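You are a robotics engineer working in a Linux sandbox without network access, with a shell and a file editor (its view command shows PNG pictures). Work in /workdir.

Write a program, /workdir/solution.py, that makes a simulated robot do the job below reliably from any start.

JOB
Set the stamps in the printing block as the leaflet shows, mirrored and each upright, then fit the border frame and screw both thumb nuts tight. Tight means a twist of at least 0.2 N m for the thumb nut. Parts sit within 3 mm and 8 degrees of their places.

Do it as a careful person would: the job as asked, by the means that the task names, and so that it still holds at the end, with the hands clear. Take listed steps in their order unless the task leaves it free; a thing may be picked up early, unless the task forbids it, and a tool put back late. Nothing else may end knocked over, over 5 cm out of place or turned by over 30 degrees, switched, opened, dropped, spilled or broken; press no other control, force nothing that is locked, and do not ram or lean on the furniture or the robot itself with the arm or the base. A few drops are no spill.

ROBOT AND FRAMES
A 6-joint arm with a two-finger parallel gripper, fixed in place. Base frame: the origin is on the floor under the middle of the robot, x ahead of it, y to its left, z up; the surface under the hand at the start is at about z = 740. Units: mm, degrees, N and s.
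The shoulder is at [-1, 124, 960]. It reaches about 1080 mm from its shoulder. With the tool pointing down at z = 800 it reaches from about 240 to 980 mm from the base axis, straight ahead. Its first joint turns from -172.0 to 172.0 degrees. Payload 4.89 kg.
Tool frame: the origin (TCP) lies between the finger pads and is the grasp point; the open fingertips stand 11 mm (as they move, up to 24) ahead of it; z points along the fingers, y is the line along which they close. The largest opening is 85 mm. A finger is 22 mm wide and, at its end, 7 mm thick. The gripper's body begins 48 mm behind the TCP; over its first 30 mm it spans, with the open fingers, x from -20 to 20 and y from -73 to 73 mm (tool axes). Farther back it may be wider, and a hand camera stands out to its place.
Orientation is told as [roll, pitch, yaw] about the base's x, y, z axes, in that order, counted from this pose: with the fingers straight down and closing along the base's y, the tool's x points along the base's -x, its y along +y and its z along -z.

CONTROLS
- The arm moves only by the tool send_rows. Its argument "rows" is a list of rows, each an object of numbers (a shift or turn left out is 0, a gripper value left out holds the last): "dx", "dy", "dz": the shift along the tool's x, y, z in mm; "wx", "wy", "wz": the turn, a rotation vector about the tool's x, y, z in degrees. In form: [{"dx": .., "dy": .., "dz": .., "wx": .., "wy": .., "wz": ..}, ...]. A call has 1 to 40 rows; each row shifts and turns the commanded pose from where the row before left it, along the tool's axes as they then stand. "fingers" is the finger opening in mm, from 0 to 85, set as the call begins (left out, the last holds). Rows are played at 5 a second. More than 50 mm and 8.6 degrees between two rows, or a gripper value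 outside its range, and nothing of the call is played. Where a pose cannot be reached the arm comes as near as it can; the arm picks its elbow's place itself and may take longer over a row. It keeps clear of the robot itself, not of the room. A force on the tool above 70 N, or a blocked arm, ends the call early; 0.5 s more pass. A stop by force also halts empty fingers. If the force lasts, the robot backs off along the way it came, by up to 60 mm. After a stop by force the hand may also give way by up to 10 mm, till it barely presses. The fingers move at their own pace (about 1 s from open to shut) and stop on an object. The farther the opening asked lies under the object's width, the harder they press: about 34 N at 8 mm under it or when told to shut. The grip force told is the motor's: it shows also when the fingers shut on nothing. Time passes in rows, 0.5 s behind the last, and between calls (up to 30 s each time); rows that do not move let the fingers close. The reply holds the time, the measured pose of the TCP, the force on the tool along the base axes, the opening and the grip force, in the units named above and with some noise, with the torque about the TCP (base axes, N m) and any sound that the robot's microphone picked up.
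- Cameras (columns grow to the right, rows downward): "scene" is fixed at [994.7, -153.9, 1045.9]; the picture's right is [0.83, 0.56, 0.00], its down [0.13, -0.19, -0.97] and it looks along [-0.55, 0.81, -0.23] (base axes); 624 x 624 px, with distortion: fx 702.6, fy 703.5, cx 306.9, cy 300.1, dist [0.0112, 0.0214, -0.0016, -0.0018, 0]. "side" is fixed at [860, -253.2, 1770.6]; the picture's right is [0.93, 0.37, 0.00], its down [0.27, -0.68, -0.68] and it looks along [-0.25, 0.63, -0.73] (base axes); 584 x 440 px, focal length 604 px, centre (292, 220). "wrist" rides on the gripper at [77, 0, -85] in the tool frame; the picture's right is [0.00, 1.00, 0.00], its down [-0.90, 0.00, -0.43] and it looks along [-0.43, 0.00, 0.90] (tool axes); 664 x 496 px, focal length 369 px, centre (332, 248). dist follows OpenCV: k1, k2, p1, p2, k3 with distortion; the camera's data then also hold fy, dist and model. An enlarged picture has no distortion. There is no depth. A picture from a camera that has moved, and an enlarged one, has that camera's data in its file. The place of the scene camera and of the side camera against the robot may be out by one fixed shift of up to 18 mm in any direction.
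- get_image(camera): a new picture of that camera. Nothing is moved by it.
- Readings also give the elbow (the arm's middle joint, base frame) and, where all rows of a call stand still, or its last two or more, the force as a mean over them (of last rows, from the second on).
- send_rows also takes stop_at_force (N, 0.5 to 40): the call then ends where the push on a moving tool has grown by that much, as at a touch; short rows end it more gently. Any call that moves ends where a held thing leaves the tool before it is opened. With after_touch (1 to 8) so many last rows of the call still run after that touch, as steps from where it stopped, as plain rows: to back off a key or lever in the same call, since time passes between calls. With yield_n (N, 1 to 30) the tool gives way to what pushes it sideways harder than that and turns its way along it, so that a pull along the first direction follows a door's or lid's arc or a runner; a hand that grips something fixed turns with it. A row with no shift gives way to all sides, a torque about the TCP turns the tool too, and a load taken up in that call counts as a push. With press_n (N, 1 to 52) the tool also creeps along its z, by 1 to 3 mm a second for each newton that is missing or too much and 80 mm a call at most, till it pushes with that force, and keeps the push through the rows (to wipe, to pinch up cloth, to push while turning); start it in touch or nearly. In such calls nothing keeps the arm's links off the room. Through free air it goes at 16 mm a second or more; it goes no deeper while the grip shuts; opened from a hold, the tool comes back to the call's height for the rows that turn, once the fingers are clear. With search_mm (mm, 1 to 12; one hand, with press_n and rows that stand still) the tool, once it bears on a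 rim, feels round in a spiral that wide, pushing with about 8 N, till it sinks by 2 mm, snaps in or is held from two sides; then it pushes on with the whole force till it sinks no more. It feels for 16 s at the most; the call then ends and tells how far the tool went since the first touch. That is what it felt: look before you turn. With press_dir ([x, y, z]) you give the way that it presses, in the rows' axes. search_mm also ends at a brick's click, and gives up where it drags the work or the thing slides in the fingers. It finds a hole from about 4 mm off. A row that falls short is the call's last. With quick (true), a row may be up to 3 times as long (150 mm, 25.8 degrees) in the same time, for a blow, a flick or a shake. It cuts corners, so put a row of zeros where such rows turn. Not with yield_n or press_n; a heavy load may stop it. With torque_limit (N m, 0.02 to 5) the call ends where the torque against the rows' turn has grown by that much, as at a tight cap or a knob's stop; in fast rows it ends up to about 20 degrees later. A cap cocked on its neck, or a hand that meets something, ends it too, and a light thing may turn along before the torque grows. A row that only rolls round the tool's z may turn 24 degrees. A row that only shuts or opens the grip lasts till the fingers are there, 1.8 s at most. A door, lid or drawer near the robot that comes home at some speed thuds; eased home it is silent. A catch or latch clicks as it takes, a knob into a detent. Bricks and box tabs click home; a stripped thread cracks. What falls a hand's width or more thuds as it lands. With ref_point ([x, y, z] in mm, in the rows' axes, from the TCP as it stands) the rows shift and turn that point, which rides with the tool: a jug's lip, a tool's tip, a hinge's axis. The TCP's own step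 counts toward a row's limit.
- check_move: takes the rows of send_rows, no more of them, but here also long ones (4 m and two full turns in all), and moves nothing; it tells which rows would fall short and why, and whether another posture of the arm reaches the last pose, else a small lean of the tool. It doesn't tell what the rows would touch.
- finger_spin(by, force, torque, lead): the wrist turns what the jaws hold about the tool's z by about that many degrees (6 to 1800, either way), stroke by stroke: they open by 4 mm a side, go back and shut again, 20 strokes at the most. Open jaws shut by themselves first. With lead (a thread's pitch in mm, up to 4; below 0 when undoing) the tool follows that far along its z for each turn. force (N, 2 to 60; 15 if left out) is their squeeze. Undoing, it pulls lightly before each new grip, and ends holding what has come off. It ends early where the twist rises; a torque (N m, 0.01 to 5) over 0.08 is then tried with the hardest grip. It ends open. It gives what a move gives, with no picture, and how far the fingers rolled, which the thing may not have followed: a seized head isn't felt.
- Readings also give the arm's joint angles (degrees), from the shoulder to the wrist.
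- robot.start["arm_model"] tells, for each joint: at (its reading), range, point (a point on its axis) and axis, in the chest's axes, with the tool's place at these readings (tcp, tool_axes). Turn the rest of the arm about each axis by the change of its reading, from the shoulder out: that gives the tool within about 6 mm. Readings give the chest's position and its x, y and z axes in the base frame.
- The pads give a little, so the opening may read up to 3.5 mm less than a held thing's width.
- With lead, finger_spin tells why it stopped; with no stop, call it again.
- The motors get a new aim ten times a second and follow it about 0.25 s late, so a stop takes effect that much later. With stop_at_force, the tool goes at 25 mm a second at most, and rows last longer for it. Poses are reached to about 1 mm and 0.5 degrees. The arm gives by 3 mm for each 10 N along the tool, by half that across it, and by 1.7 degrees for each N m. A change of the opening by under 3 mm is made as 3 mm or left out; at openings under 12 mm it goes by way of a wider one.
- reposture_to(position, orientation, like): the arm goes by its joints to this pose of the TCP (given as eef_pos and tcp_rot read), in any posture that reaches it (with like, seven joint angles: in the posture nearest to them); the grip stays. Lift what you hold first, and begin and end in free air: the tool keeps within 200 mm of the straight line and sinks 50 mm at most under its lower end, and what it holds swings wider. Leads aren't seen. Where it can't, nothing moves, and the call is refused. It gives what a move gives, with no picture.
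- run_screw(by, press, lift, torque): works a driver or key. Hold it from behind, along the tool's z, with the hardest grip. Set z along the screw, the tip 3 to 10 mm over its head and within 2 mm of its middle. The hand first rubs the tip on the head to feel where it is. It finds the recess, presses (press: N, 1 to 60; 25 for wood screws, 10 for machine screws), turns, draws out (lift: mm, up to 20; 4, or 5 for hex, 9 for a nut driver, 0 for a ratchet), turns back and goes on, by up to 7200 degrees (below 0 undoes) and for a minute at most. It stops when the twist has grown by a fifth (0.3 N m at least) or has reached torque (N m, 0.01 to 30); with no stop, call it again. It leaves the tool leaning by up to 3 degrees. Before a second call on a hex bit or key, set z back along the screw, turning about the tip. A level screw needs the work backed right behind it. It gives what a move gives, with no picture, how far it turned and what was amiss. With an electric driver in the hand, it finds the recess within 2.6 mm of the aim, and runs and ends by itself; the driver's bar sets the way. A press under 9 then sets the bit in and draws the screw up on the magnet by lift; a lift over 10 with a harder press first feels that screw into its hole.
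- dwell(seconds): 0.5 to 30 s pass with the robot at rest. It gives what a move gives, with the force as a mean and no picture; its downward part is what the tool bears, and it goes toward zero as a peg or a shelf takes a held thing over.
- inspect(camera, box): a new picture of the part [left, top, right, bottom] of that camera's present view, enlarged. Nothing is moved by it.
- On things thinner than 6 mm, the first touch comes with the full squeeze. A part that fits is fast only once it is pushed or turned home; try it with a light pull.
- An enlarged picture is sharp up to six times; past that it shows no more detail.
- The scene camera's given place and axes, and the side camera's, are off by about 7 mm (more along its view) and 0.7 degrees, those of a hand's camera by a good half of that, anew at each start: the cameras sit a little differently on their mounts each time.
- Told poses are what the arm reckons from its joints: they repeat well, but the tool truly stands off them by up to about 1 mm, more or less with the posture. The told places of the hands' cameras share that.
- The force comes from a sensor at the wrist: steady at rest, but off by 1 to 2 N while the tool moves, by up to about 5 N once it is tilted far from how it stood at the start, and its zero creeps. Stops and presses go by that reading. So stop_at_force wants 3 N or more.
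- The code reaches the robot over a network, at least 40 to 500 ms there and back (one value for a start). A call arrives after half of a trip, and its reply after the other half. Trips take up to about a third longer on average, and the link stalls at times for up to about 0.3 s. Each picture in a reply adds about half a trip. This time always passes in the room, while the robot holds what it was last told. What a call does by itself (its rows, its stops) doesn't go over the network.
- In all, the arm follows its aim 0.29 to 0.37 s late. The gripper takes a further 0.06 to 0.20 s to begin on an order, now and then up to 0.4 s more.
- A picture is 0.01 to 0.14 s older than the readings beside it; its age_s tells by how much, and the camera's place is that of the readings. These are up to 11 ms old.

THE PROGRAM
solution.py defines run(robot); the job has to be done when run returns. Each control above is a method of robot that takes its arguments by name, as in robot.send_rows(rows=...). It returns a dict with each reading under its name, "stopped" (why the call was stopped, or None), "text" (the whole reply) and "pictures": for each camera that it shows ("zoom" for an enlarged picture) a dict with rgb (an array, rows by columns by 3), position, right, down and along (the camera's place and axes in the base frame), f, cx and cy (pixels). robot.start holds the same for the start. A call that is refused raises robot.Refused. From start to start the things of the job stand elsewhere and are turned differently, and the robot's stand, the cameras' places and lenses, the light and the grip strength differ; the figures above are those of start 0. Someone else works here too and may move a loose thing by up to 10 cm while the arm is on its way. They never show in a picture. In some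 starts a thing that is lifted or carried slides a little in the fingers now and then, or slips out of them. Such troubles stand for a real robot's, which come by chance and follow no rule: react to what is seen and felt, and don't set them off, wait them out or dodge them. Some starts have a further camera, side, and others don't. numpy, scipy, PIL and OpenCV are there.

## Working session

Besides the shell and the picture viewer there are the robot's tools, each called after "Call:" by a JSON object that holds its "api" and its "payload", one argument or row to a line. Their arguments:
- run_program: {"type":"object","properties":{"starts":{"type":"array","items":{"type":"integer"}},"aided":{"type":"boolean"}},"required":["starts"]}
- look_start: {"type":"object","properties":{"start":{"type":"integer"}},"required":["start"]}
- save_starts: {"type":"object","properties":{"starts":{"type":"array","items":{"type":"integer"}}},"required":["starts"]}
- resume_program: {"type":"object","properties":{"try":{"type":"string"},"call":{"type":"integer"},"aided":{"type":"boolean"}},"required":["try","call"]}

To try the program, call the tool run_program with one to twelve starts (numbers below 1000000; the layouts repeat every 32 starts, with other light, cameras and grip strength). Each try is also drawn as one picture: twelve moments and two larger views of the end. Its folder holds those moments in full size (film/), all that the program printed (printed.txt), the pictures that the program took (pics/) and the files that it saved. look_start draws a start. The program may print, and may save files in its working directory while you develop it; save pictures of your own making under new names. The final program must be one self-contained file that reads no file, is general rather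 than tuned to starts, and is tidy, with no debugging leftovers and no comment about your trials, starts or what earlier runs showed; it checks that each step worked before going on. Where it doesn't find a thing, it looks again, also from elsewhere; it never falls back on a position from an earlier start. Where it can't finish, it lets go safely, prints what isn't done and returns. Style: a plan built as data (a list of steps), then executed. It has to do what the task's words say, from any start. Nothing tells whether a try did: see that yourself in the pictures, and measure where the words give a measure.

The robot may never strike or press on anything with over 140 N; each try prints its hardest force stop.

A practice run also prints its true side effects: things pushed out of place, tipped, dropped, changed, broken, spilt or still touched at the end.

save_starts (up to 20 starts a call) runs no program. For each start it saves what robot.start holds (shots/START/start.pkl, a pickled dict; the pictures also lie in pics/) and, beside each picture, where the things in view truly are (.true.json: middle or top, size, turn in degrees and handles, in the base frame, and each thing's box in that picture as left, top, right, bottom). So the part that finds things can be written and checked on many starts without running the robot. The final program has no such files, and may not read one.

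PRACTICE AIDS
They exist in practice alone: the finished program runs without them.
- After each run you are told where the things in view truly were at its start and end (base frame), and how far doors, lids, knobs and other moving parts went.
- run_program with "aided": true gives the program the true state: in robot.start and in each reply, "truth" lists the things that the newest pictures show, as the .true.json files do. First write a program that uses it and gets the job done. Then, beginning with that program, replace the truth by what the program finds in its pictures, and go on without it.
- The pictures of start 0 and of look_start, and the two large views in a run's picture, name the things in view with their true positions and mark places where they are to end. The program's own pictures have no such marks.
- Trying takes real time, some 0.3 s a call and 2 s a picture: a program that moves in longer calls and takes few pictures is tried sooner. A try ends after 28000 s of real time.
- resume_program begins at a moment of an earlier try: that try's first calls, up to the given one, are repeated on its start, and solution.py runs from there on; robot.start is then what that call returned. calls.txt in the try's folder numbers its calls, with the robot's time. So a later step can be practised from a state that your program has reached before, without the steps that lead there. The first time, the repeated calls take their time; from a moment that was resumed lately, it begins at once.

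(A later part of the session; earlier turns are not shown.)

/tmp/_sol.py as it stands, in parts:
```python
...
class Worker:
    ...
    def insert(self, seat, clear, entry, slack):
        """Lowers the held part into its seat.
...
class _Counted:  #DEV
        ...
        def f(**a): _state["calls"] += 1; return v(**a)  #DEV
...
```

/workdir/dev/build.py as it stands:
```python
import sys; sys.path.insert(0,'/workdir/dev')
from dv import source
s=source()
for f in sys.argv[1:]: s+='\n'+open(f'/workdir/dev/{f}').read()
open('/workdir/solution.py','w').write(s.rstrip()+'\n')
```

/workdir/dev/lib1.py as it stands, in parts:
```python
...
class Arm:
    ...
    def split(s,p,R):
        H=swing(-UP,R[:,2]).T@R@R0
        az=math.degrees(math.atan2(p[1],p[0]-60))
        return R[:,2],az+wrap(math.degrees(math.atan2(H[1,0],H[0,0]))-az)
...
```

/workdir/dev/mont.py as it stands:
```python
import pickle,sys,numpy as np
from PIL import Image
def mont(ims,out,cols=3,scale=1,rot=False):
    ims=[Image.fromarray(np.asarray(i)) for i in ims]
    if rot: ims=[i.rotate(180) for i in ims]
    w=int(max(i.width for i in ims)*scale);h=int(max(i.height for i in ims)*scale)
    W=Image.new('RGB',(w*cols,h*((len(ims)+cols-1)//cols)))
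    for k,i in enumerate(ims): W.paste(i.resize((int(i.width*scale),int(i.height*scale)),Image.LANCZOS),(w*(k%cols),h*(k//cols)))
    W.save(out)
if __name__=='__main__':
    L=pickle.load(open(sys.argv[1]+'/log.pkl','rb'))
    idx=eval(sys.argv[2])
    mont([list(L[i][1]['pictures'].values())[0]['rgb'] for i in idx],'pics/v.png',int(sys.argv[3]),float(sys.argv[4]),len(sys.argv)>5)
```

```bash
        """Leaves the hand empty, open and high above the work."""
        self.recover()
        with contextlib.suppress(Trouble):
            self.arm.travel(shifted(self.arm.aim, UP * max(0.0, TABLE_HEIGHT + 250 - self.arm.aim[2, 3])), fingers=85)


# ---------------------------------------------------------------- the plan

@dataclass(eq=False)
class Step:
    name: str
    action: callable
    kind: str = None
    letter: str = None
    seat: np.ndarray = None  # where its part is to end, in the block's frame


def make_plan():
    plan = [Step("find the block and the parts", Worker.find_work)]
    plan += [Step(f"set the stamp {letter} in row {row + 1}, pocket {column + 1}", Worker.set_stamp, "stamp", letter,
                  rigid((*pocket_centre(row, column), -POCKET_DEPTH - STAMP_FOOT)))
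             for row, letters in enumerate(LEAFLET) for column, letter in enumerate(letters)]
    plan += [Step("check the stamps", Worker.inspect), Step("fit the border frame", Worker.fit_frame, "frame", seat=rigid())]
    plan += [Step(f"screw the {side} thumb nut tight", Worker.screw_nut, "nut", seat=rigid((x, 0, TAB_THICK - NUT_FOOT)))
             for side, x in (("left", -STUD_X), ("right", STUD_X))]
    return plan + [Step("check the finished block", Worker.inspect)]


TRIES_PER_STEP = 7


def run(robot):
    robot = _Counted(robot)  #DEV
    plan, worker, tries, troubled = make_plan(), Worker(robot), collections.Counter(), False
    _state["arm"] = worker.arm  #DEV
    while (step := next((step for step in plan if not worker.is_done(step)), None)) and tries[step] < TRIES_PER_STEP:
        try:
            if troubled:
                worker.recover()
                if worker.is_done(plan[0]):
                    worker.bench.take_stock()
                troubled = False
                continue
            note("STEP", step.name); _save(worker, plan)  #DEV
            tries[step] += 1
            step.action(worker, step)
            worker.finished.add(step)
        except (Trouble, robot.Refused) as trouble:
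            print(f"{step.name}: {trouble}")
            note("TROUBLE", trouble)  #DEV
            tries[step] += troubled
            troubled = True
    worker.withdraw()
    undone = [step.name for step in plan if not worker.is_done(step)]
    print("Not done: " + "; ".join(undone) if undone else "All steps are done.")
    note("END cpu", _time.process_time())  #DEV


class _Counted:  #DEV
    def __init__(s, r): s.r = r  #DEV
    def __getattr__(s, k):  #DEV
        v = getattr(s.r, k)  #DEV
        if k in ("start", "Refused"): return v  #DEV
        def f(**a): _state["calls"] += 1; return v(**a)  #DEV
        return f  #DEV
def _save(w, plan):  #DEV
    import pickle; b = w.bench  #DEV
    if b.room is None: return  #DEV
    T = [(t.kind, t.pose, t.letter, plan.index(t.step) if t.step else None) for t in b.things]  #DEV
    with open("states.pkl", "ab") as o: pickle.dump(dict(call=_state["calls"], things=T, lens=w.arm.lens.error, grey=b.grey, board=b.room.board, cloth=np.packbits(b.room.cloth[::2, ::2]), linkage=w.arm.linkage.__dict__, focal=w.arm.focal), o)  #DEV
EOF
python3 - <<'EOF'
def sub(f,a,b,n=1):
    s=open(f).read(); assert s.count(a)>=1,(f,a); open(f,'w').write(s.replace(a,b,n))
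sub('/workdir/src/p1_geometry.py','import contextlib','import collections\nimport contextlib')
sub('/workdir/src/p5_bench.py','''    def sweep(''','''    def forget(self, thing):
        self.parts = [part for part in self.parts if part is not thing]
        self.frame = None if thing is self.frame else self.frame

    def remember(self, thing):
        if thing.kind == "frame":
            self.frame = thing
        else:
            self.parts.append(thing)
        self.room.furnish(self.things)

    def sweep(''')
EOF
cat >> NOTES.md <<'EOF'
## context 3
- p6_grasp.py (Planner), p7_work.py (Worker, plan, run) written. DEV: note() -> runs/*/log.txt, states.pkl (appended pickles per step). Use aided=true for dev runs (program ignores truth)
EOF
cd dev && cat > t12.py <<'EOF'
from dv import *
# offline planner test with true stamp poses
R=pickle.load(open('room.pkl','rb'))
class A: pass
def cloth(s):
    f=f'/tmp/cloth{s}.npy'
    if not os.path.exists(f):
        k=R[s]; lens=newlens(k['lens']); P=loadpics(f'011_start{s}'); b=Bench(None); bd=k['board'].copy(); bd[2,3]=748; b.room=Room(bd); b.grey=k['grey']
        np.save(f,b.cloth_in([View(p,lens,85) for t,p in P if t in('fine','coarse')]))
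    return np.load(f)
plan=make_plan()
for s in map(int,sys.argv[1:]):
    k=R[s]; a=A(); a.linkage=Linkage(start(s)); bd=k['board'].copy(); bd[2,3]=748; a.room=Room(bd); a.room.cloth=cloth(s); P=Planner(a)
    things=[Thing('block',BLOCK,k['block']),Thing('frame',FRAME,k['frame'])]
    for t in truth(s):
        if 'stamp' in t['name']:
            L='*' if 'flower' in t['name'] else t['name'][7].upper()
            things.append(Thing('stamp',STAMPS[L],rigid(t['centre'],spin(UP*t['yaw'])@spin(EX*(90 if t['tilt']>60 else 0))),L))
            things[-1].pose[2,3]-=0.6*(t['tilt']<60)
    out=[];t0=time.time()
    for st in plan:
        if st.kind not in('stamp','frame'): continue
        c=[t for t in things if t.kind==st.kind and t.letter==st.letter and not t.step]
        if not c: continue
        p=c[0]; a.room.furnish([t for t in things if t is not p]); n=''
        for _ in range(4):
            f=P.fitting(p,st.seat,k['block'])
            if f or p.kind=='frame': break
            try: g,pose=P.shifting(p)
            except Trouble: n+='!'; break
            n+=f"({angle_between((p.pose@g.tool)[:3,2],-UP):.0f}/{angle_between((pose@g.tool)[:3,2],-UP):.0f} c{P.crowding(p.pose@g.tool,g.opening):.0f})"; p.pose=pose
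        if n or not f: out.append(f"{p.letter}{n}{'' if f else 'FAIL'}")
        p.pose=k['block']@st.seat; p.step=st
    print(s,' '.join(out),round(time.time()-t0),flush=True)
EOF
OMP_NUM_THREADS=1 timeout 550 python3 t12.py 1 3 4 7 9 10 13 14 19 24 29 31; python3 - <<'EOF'
from dv import *
r=[]
for s in range(32):
    L=Linkage(start(s))
    for t in truth(s):
        if 'frame' in t['name']:
            c=np.array(t['centre'],float); v=level(t['yaw']+90); r.append(round(min(L.radius(c+v*51),L.radius(c-v*51)))); break
print(r)
EOF
```

```text
1 Y(0/0 c0)(40/50 c1) N(10/10 c0)(40/50 c1) 2
3 *(0/0 c0)(40/50 c1) E(0/0 c0)(40/50 c1) 2
4  1
7 Y(0/0 c0)(40/50 c1) 1
9 *(10/10 c0) U(10/10 c1) Y(20/20 c0) D(10/10 c0) T(10/10 c0)(40/50 c1) 3
10  1
13 E(10/10 c0) R(0/0 c0) A(0/0 c0) D(40/50 c3) N(0/0 c0) 2
14 *(0/0 c0)(50/40 c2) D(0/0 c0)(40/50 c1) N(0/0 c0)(50/40 c2) 3
19 O(30/30 c0) Y(40/50 c1) D(10/10 c0) E(40/40 c0) V(10/10 c0) 2
24 A(0/0 c0) O(10/10 c0) D(40/50 c0) I(0/0 c0) 2
29 E(20/20 c0) R(20/20 c0) A(10/10 c0) U(10/10 c2)(40/50 c1) O(10/10 c0) I(10/10 c0) 3
31 U(40/50 c1) T(10/10 c1) V(10/10 c0) 1
[830, 730, 739, 679, 728, 779, 765, 682, 779, 829, 731, 831, 728, 738, 687, 746, 781, 731, 698, 844, 746, 787, 790, 682, 746, 728, 679, 779, 751, 829, 731, 779]
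```

```bash
cd /workdir && python3 dev/build.py && python3 -c "import ast;ast.parse(open('solution.py').read())" && wc -l solution.py
```

```text
1815 solution.py
```

Call:
{"api": "run_program", "payload": {
  "starts": [0],
  "aided": true
}}

```text
start 0: the program ran to its end; ended at 3460 s after 1822 calls; force stops 0; side effects: none; picture: runs/014_start0/film.png
truly, at the start (base frame, mm): printing block middle [496.0, 525.0, 761.0], turned -45.0 degrees; letter y stamp middle [797.0, 312.0, 753.0], turned -46.0 degrees; letter o stamp middle [316.0, 612.0, 761.0], turned 84.0 degrees; letter u stamp middle [747.0, 287.0, 761.0], turned 134.0 degrees; flower stamp middle [377.0, 690.0, 761.0], turned 148.0 degrees; letter a stamp middle [471.0, 744.0, 761.0], turned -93.0 degrees; letter r stamp middle [687.0, 445.0, 761.0], turned -34.0 degrees; letter e stamp middle [616.0, 545.0, 761.0], turned 15.0 degrees; letter i stamp middle [853.0, 410.0, 761.0], turned 71.0 degrees; letter n stamp middle [708.0, 375.0, 761.0], turned 124.0 degrees; letter v stamp middle [382.0, 888.0, 761.0], turned -124.0 degrees; letter i stamp middle [312.0, 779.0, 761.0], turned 59.0 degrees; letter t stamp middle [224.0, 789.0, 749.0], turned -139.0 degrees; letter e stamp middle [262.0, 623.0, 749.0], turned 137.0 degrees; letter d stamp middle [749.0, 458.0, 761.0], turned 57.0 degrees; border frame middle [632.0, 669.0, 756.0], turned 133.0 degrees
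truly, at the end (base frame, mm): printing block middle [496.0, 525.0, 761.0], turned -45.0 degrees; letter y stamp middle [556.0, 493.0, 767.0], turned -45.0 degrees; letter o stamp middle [541.0, 508.0, 767.0], turned -45.0 degrees; letter u stamp middle [526.0, 524.0, 767.0], turned -45.0 degrees; flower stamp middle [510.0, 539.0, 767.0], turned 135.0 degrees; letter a stamp middle [495.0, 555.0, 767.0], turned -46.0 degrees; letter r stamp middle [479.0, 570.0, 767.0], turned -45.0 degrees; letter e stamp middle [464.0, 585.0, 767.0], turned -45.0 degrees; letter i stamp middle [482.0, 510.0, 767.0], turned 135.0 degrees; letter n stamp middle [513.0, 480.0, 767.0], turned -45.0 degrees; letter v stamp middle [497.0, 495.0, 767.0], turned -45.0 degrees; letter i stamp middle [528.0, 465.0, 767.0], turned 135.0 degrees; letter t stamp middle [467.0, 526.0, 767.0], turned -45.0 degrees; letter e stamp middle [451.0, 541.0, 767.0], turned -45.0 degrees; letter d stamp middle [436.0, 557.0, 767.0], turned -45.0 degrees; border frame middle [633.0, 671.0, 756.0], turned 133.0 degrees
set the stamp T in row 2, pocket 3: no stamp for this step is to be seen
fit the border frame: the block is no longer where it was
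set the stamp * in row 1, pocket 4: no stamp for this step is to be seen
set the stamp * in row 1, pocket 4: the fingers met something on their way to the stamp
set the stamp Y in row 1, pocket 7: no stamp for this step is to be seen
set the stamp * in row 1, pocket 4: no stamp for this step is to be seen
fit the border frame: the block is no longer where it was
set the stamp * in row 1, pocket 4: no stamp for this step is to be seen
Not done: set the stamp * in row 1, pocket 4; fit the border frame; screw the left thumb nut tight; screw the right thumb nut tight; check the finished block
```

```bash
cd /workdir/runs/014_start0 && wc -l log.txt && sed -n 1,62p log.txt | cut -c1-170
```

```text
689 log.txt
0s #0 STEP find the block and the parts
101s #80 block 0.85 [ 0.2  0.1 -0.1 -0.2 -0.  -0. ]
101s #80 frame 0.68 [632.8 669.3 748.9   0.1   0.4 132.9]
101s #80 spot stamp D 0.71 [749.7 458.  760.2] 0.04
101s #80 spot stamp R 0.75 [687.8 445.3 760.1] 0.03
101s #80 spot stamp Y 0.71 [798.2 312.2 752.2] 0.07
101s #80 spot stamp E 0.82 [617.2 545.9 760.2] 0.08
101s #80 spot stamp N 0.73 [709.6 375.5 760.1] 0.15
101s #80 spot stamp None 0.53 [225.4 787.9 751. ] 88.17
125s #86 study stamp None -> T 0.90 [225.7 787.2 748.5] 89.09 2.60
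125s #86 spot stamp A 0.80 [471.9 744.5 760.2] 0.10
125s #86 spot stamp * 0.61 [377.9 690.1 760.2] 0.00
134s #92 study stamp * -> * 1.05 [377.7 689.5 760.2] 0.01 0.68
134s #92 spot stamp I 0.69 [853.8 410.5 760.1] 0.06
134s #92 spot stamp I 0.76 [312.6 778.9 760.3] 0.01
134s #92 spot stamp V 0.74 [382.4 888.5 760.3] 0.11
134s #92 spot stamp O 0.78 [317.  612.1 760.2] 0.13
134s #92 spot stamp U 0.81 [748.6 286.8 760.2] 0.04
134s #92 spot nut None 0.53 [298.7 705.6 758.3] 3.41
171s #98 study nut None -> None 0.80 [298.8 705.2 758.3] 3.37 0.40
171s #98 spot stamp None 0.51 [262.3 624.2 752.9] 82.42
182s #104 study stamp None -> E 0.98 [264.6 624.5 749.2] 90.02 4.37
265s #149 block 0.82 [-0.4 -0.1 -0.2  0.3 -0.1  0. ]
265s #149 frame 0.68 [632.7 669.2 748.9   0.2   0.6 133. ]
265s #149 spot stamp * 0.62 [377.7 689.9 760.2] 0.02
286s #155 study stamp * -> * 1.06 [377.4 689.5 760.2] 0.02 0.44
286s #155 spot nut None 0.51 [298.4 705.4 757.3] 0.02
294s #161 study nut None -> None 0.89 [298.3 705.1 757.4] 0.05 0.40
294s #161 spot stamp None 0.54 [264.  624.  749.1] 89.99
302s #167 study stamp None -> E 0.98 [264.1 624.5 749.1] 90.02 0.49
302s #167 spot nut None 0.56 [781.5 357.9 757.5] 0.05
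312s #173 study nut None -> None 0.88 [780.9 357.8 757.7] 0.04 0.62
312s #173 STEP set the stamp E in row 1, pocket 1
350s #179 study stamp E -> E 1.07 [616.3 545.3 760.3] 0.08 0.55
361s #182 hover stamp E 0.99 [-0.1  0.3  0. ] 0.04
377s #192 grip 18.10 33.70 [-0.8, -0.7, 0.7] [ 0.3 -0.8 -0.9 -0.1 -0.1  0. ]
382s #195 hold stamp E 0.97 [ 0.6 -1.1 -0.6] [-0.4  0.3 -0.3] 18.10
382s #196 block 0.86 [0.2 0.2 0.  0.2 0.  0. ]
382s #196 line up 32.50 [-0.7  1.   0.2  0.5 -0.2  0.6]
385s #198   settled [-0.5  0.1 -0.  -0.1  0.1  0.1]
388s #200 hold stamp E 0.97 [ 0.1 -0.1 -0.2] [ 0.1 -0.2  0. ] 18.10
388s #201 block 0.85 [ 0.2  0.2  0.3 -0.2  0.1  0.1]
388s #201 line up 11.00 [ 0.3 -0.3 -0.  -0.4  0.3  0. ]
391s #203   settled [ 0.3  0.   0.2  0.2 -0.1  0. ]
394s #204 inserted -0.50 [-0.2, -1.1, 3.0] None
398s #208 block 0.87 [-0.1 -0.4 -0.1 -0.1  0.  -0.1]
398s #208 sits stamp E 0.96 [ 0.2 -0.3  0.  -0.1 -0.4 -0. ]
398s #208 STEP set the stamp R in row 1, pocket 2
406s #214 study stamp R -> R 1.05 [687.4 445.3 760.3] 0.03 0.42
409s #216 hover stamp R 0.97 [-0.2 -0.1  0. ] 0.09
422s #223 grip 18.10 33.60 [-0.2, -0.6, 1.0] [ 0.2  0.1  0.2  0.2 -0.   0.1]
428s #226 hold stamp R 0.97 [ 0.6 -0.3 -0.5] [-0.   0.2 -0.4] 18.10
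428s #227 block 0.85 [ 0.   0.2 -0.3  0.5 -0.1  0.1]
428s #227 line up 32.50 [-0.6  0.6  0.1  0.6 -0.2  0.5]
431s #229   settled [ 0.3  0.4 -0.1  0.   0.2 -0. ]
433s #231 hold stamp R 0.97 [ 0.1 -0.  -0.1] [ 0.  -0.1 -0.1] 18.10
433s #232 block 0.86 [ 0.1 -0.   0.2 -0.5  0.1  0. ]
433s #232 line up 11.00 [ 0.3 -0.3  0.1 -0.5  0.2  0.1]
435s #233   settled [ 0.2 -0.3 -0.2  0.   0.3 -0.4]
439s #234 inserted 0.10 [-0.8, -0.3, 1.1] stopped in row 11: the force on the tool changed by as much as was asked; the commanded pose now lies on the row's line, as far 
443s #238 block 0.84 [ 0.1 -0.  -0.1  0.3 -0.1 -0. ]
443s #238 sits stamp R 0.96 [-0.   0.   0.  -0.4 -0.4 -0.4]
```

View /workdir/runs/014_start0/film.png

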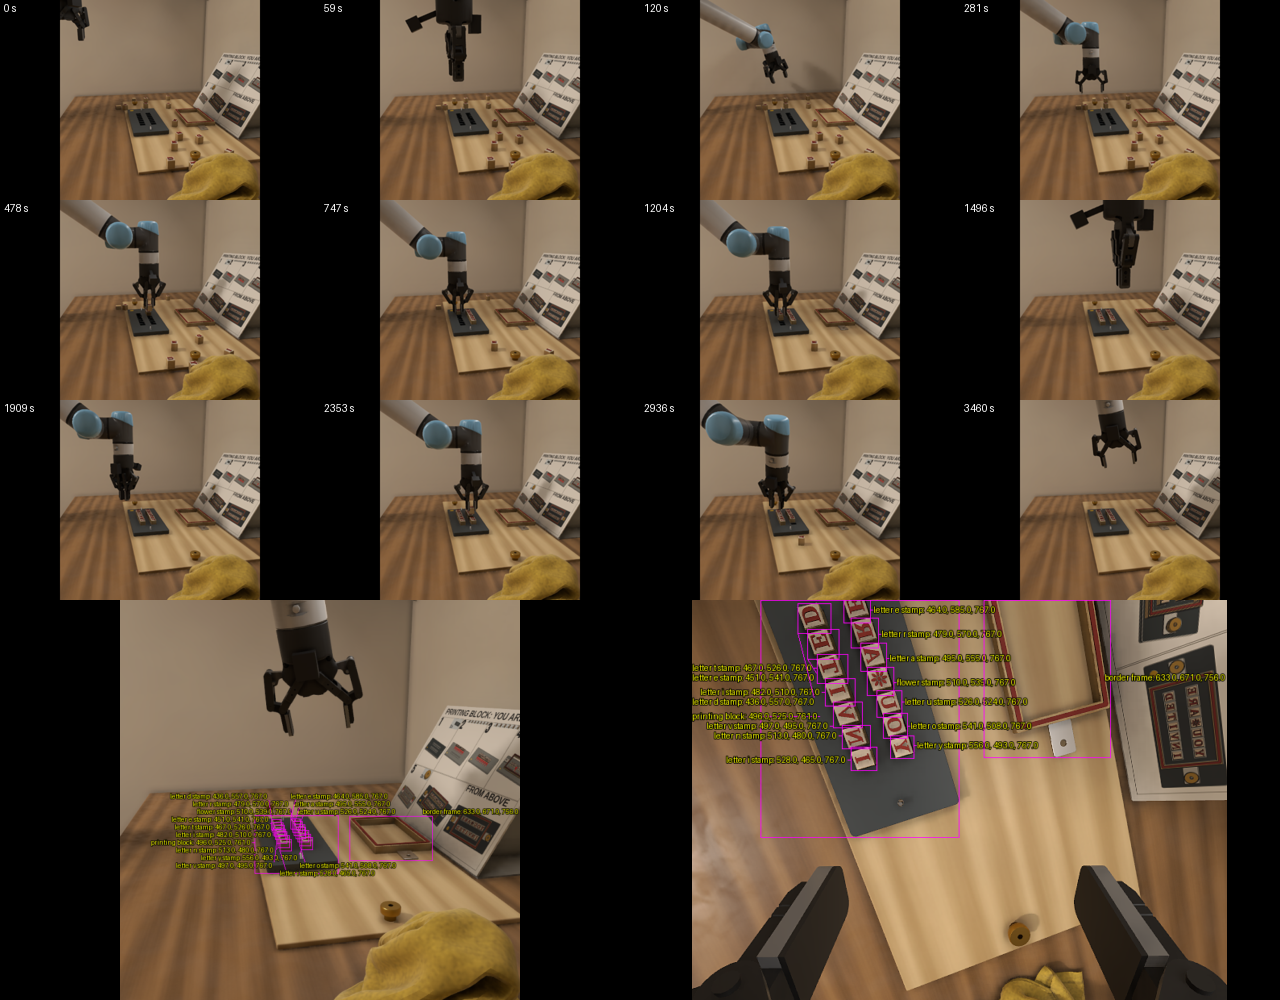

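```bash
cd /workdir/runs/014_start0 && grep -n -B9 TROUBLE log.txt | cut -c1-150 | sed -n 1,22p; echo; grep -n "sits" log.txt | awk '$6<0.62' | cut -c1-100 | head -24; echo; grep -E "shift|lowered|blocked|met " log.txt | cut -c1-130 | head -14; grep inserted log.txt | awk '{printf "%s ",$4}'; echo; grep " block " log.txt | awk '{printf "%s ",$4}' | cut -c1-400; tail -1 log.txt
```

```text
166-836s #473   settled [-0.   0.3  0.2  0.1 -0.4  0.1]
167-839s #475 hold stamp E 0.96 [ 0.1  0.  -0.1] [-0.1 -0.1 -0. ] 18.10
168-839s #476 block 0.83 [ 0.2 -0.   0.1 -0.   0.1 -0.1]
169-839s #476 line up 11.00 [ 0.2  0.6  0.3  0.1 -0.4  0.3]
170-844s #480   settled [ 0.5  0.   0.6  0.1 -0.4  0.3]
171-847s #481 inserted -0.70 [-0.2, -0.8, 1.0] None
172-851s #485 block 0.73 [-0.1 -0.1  0.   0.  -0.2  0.1]
173-851s #485 sits stamp E 0.97 [ 0.2  0.2  0.  -0.1 -0.3  0.1]
174-851s #485 STEP set the stamp T in row 2, pocket 3
175:851s #485 TROUBLE no stamp for this step is to be seen
--
303-1332s #792 study frame 0.81 [633.  669.6 748.6   0.2   0.1 133.1]
304-1334s #794 hover frame None 0.80 [ 0.1 -0.2 -0. ] 0.17
305-1344s #798 grip 10.00 34.00 [-0.3, -0.1, 1.5] [ 0.2  0.   0.2  0.1  0.1 -0.2]
306-1354s #801 hold frame None 0.93 [ 0.3 -0.5  0.4] [ 0.8  0.1 -0.3] 10.00
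307-1354s #802 block 0.79 [-1.  -0.2 -0.1  0.1 -0.4  0. ]
308-1354s #802 line up 28 [ 0.6 -0.7 -0.9 -0.8 -0.7  0.2]
309-1357s #804   settled [ 0.4  0.2 -0.1  0.1 -0.2 -0.3]
310-1359s #806 hold frame None 0.94 [ 0.1 -0.2  0.5] [ 0.6 -0.   0. ] 10.00
311-1359s #807 block 0.00 [ 0.  -0.7 -0.  -0.  -0.   0.5]
312:1359s #807 TROUBLE the block is no longer where it was
--

179:895s #530 sits stamp R 0.60 [-0.4 -0.1 -0.2  0.  -1.2  0.1]
180:895s #530 sits stamp A 0.61 [ 0.4  0.2 -0.3 -0.5 -0.2  0.1]
181:895s #530 sits stamp * 0.46 [ 0.  -0.2 -0.2  1.6 -0.9 -0.3]
183:895s #530 sits stamp O 0.60 [-0.1  0.8 -0.  -0.1 -1.2 -0.4]
291:1323s #786 sits stamp * 0.60 [ 0.3 -1.1 -1.3  0.2 -0.2  0.1]
317:1424s #858 sits stamp R 0.58 [-1.  -0.5  0.1 -0.6  0.3 -1. ]
318:1424s #858 sits stamp A 0.59 [-0.1  0.1  0.2  0.5 -0.4 -0.1]
319:1424s #858 sits stamp * 0.46 [ 0.3 -1.2  0.7 -0.1 -0.5 -0.2]
321:1424s #858 sits stamp O 0.58 [ 0.3  1.   0.7  0.5 -0.  -0.1]
322:1424s #858 sits stamp Y 0.59 [-1.2 -1.   0.9  0.   0.6 -0.9]
326:1424s #858 sits stamp I 0.58 [ 0.4  0.7  0.2 -0.2 -0.8 -0.3]
327:1424s #858 sits stamp V 0.58 [-0.9 -0.9  0.3 -0.   0.2 -0.2]
329:1424s #858 sits stamp I 0.58 [ 0.5  0.   0.8 -0.3  0.2 -0.9]
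335:1544s #909 sits stamp R 0.58 [-0.5  0.1  0.   0.8  0.7 -0.2]
336:1544s #909 sits stamp A 0.59 [ 0.4  0.3 -0.4  0.2 -0.2  0. ]
337:1544s #909 sits stamp * 0.44 [ 0.3 -0.5 -0.   0.1 -0.7  0.2]
339:1544s #909 sits stamp O 0.61 [-0.2  0.7  0.  -0.4 -0.8 -0.6]
341:1544s #909 sits stamp D 0.61 [-0.4  0.1 -0.3  0.3  0.6 -0.2]
344:1544s #909 sits stamp I 0.57 [ 0.1  0.3 -0.3 -0.9 -0.6  1.3]
345:1544s #909 sits stamp V 0.59 [-0.2 -0.7 -0.3  0.5  0.8  0.6]
347:1544s #909 sits stamp I 0.58 [-0.2 -0.1 -0.2  0.2  0.9  0.5]
360:1648s #966 sits stamp O 0.59 [-0.1  0.8 -0.2 -0.7 -1.1 -0.5]
361:1648s #966 sits stamp Y 0.61 [-0.5 -1.  -0.3 -0.2  1.3  0.6]
362:1648s #966 sits stamp D 0.60 [-0.8  0.  -0.3 -0.3  0.4 -0.3]

758s #433 shift stamp E 20.80 tilt 39.99 50.00 to [258.4 627.1 752. ] 0.00 open 28.00
795s #451 lowered [0.9 0.1 0.6] [0.3, 0.7, 3.0] stopped in row 7: the force on the tool changed by as much as was asked; the comma
942s #554 shift stamp T 54.29 tilt 0.78 0.00 to [178.4 747.1 749. ] 90.00 open 28.00
973s #569 lowered [-0.5  0.1  1. ] [0.1, -0.7, 1.0] stopped in row 7: the force on the tool changed by as much as was asked; the c
987s #578 shift stamp T 21.02 tilt 40.03 50.00 to [178.4 747.1 752. ] 0.00 open 28.00
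1016s #591 lowered [-0.3  0.2  0.8] [2.6, 0.3, -0.2] stopped in row 7: the force on the tool changed by as much as was asked; the 
1129s #664 shift stamp V 8.51 tilt 10.02 10.00 to [378.4 697.1 760. ] 0.00 open 28.00
1160s #679 lowered [0.1 0.4 0.9] [-0.9, -0.7, 0.5] stopped in row 7: the force on the tool changed by as much as was asked; the co
1374s #811 lowered [ 0.3  0.  -0.1] [0.4, -0.3, 1.1] stopped in row 10: the force on the tool changed by as much as was asked; the
1914s #1053 shift stamp * 26.04 tilt 10.00 10.00 to [428.4 417.1 752. ] 0.00 open 24.00
1950s #1068 lowered [-0.2  0.1  0.5] [-0.6, -1.5, 0.6] stopped in row 8: the force on the tool changed by as much as was asked; th
1975s #1083 blocked [-0.6 -0.2 12.7] [-0.4, -1.2, 1.1]
1977s #1084 TROUBLE the fingers met something on their way to the stamp
2603s #1402 shift stamp Y 24.27 tilt 10.01 10.00 to [658.4 387.1 760. ] 0.00 open 24.00
-0.50 0.10 -0.10 0.20 -0.50 -0.90 -0.70 -0.10 -0.70 0.60 0.40 0.70 0.60 -0.40 -0.40 1.00 8.31 9.90 7.60 -0.20 -0.40 
find 0.85 0.82 0.86 0.85 0.87 0.85 0.86 0.84 0.85 0.83 0.86 0.84 0.86 0.86 0.85 0.86 0.86 0.87 0.84 0.86 0.89 0.92 0.93 0.83 0.84 0.75 0.86 0.83 0.73 0.83 0.74 0.83 0.76 0.89 0.76 0.72 0.86 0.77 0.84 0.82 0.80 0.89 0.87 0.99 0.84 0.83 0.79 0.00 the 0.60 0.78 0.74 0.65 0.72 0.77 0.81 0.73 0.82 0.72 0.78 0.82 0.53 0.68 0.78 0.68 0.93 0.88 0.97 0.90 0.95 0.99 0.91 0.99 0.87 0.92 0.99 0.90 0.99 0.00 t
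3460s #1822 END cpu 1655.46
```

```bash
cd /workdir/runs/014_start0 && awk '{c=substr($2,2)+0} c>=1040 && c<=1084' log.txt | grep -v sits | cut -c1-140 | tail -14; grep -B7 -A3 "inserted 8.31" log.txt | cut -c1-140; grep "stopped in" log.txt | head -1; ls pics | wc -l; ls pics | grep -E "^(80[0-9])" 
```

```text
1849s #1041 spot stamp None 0.58 [684.4 703.2 759.9] 85.79
1876s #1047 study stamp None -> None 0.45 [696.2 696.6 755.9] 72.28 14.11
1876s #1047 spot stamp None 0.78 [510.6 539.3 774.9] 0.06
1876s #1047 STEP set the stamp * in row 1, pocket 4
1914s #1053 study stamp None -> * 1.06 [510.5 539.5 766.8] 0.02 8.10
1914s #1053 shift stamp * 26.04 tilt 10.00 10.00 to [428.4 417.1 752. ] 0.00 open 24.00
1925s #1055 hover stamp * 0.94 [ 0.1  0.4 -0. ] 0.03
1938s #1062 grip 18.10 34.20 [-1.4, -0.3, 0.7] [ 0.2 -0.2 -0.2 -0.1 -0.2 -0.1]
1943s #1065 hold stamp * 0.85 [-0.7 -0.4  0.3] [-0.1 -0.7 -0.2] 18.10
1950s #1068 lowered [-0.2  0.1  0.5] [-0.6, -1.5, 0.6] stopped in row 8: the force on the tool changed by as much as was asked; the commande
1962s #1077 study stamp * -> * 1.02 [429.3 417.4 752.1] 0.07 0.96
1967s #1079 hover stamp * 0.96 [ 0.2 -0.4  0.1] 0.11
1975s #1083 blocked [-0.6 -0.2 12.7] [-0.4, -1.2, 1.1]
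1977s #1084 TROUBLE the fingers met something on their way to the stamp
3006s #1582 block 0.93 [ 0.4 -0.5  0.1  0.9 -0.2  0. ]
3006s #1582 line up 32.50 [-0.8  1.2 -0.1  0.9  0.3 -0. ]
3010s #1585   settled [ 0.3  0.2  0.1 -0.1  0.1 -0. ]
3013s #1587 hold stamp * 0.84 [-0.4  0.   0.2] [ 0.  -1.  -0.1] 18.10
3013s #1588 block 0.88 [-0.4  0.7 -0.5 -1.4 -0.1 -0. ]
3013s #1588 line up 11.00 [-0.  -1.4  0.2 -1.5  1.3  0.1]
3016s #1590   settled [ 0.1 -0.4 -0.4 -0.2  0.  -0.4]
3018s #1591 inserted 8.31 [-0.1, -0.7, 0.8] stopped in row 5: the force on the tool changed by as much as was asked; the commanded pose now 
3020s #1593 hold stamp * 0.88 [ 0.5  0.  -0.3] [-0.2  0.8 -0. ] 18.10
3020s #1594 block 0.97 [-0.  -0.7  0.5  1.4  0.1 -0. ]
3020s #1594 line up 32.50 [-0.3  2.2 -1.2  1.4 -1.  -0.4]
439s #234 inserted 0.10 [-0.8, -0.3, 1.1] stopped in row 11: the force on the tool changed by as much as was asked; the commanded pose now lies on the row's line, as far along as the tool got
1704
801_zoom.json
801_zoom.png
803_zoom.json
803_zoom.png
```

```bash
cd /workdir/runs/014_start0 && sed -n '798,808p;1076,1085p' calls.txt | tr '\n' ';'; ls pics | grep png | sort -n | awk -F_ '{print $1}' | tail -1; python3 - <<'EOF'
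import glob,sys
sys.path.insert(0,'/workdir/dev')
from mont import mont
from PIL import Image
import numpy as np
calls=[l.split() for l in open('calls.txt')]
pc=[int(c[0]) for c in calls if c[3] in('get_image','inspect')]
fs=sorted([f for f in glob.glob('pics/*.png') if not f.startswith('pics/000')],key=lambda f:int(f[5:].split('_')[0]))
print(len(pc),len(fs)); M=dict(zip(pc,fs))
mont([np.array(Image.open(M[c]).convert('RGB')) for c in (802,807,1079,1588)],'/workdir/pics/v.png',2,0.8)
EOF
```

```text
798 1343.9 s send_rows;799 1346.3 s send_rows;800 1353.6 s send_rows;801 1353.8 s inspect;802 1354.1 s get_image;803 1355.4 s send_rows;804 1356.6 s send_rows;805 1358.6 s send_rows;806 1358.8 s inspect;807 1359.2 s get_image;808 1361.3 s send_rows;1076 1962.4 s send_rows;1077 1962.6 s inspect;1078 1966.6 s send_rows;1079 1966.8 s inspect;1080 1968.1 s send_rows;1081 1969.3 s send_rows;1082 1970.5 s send_rows;1083 1974.8 s send_rows;1084 1977.3 s send_rows;1085 1980.5 s send_rows;1888
849 849
```

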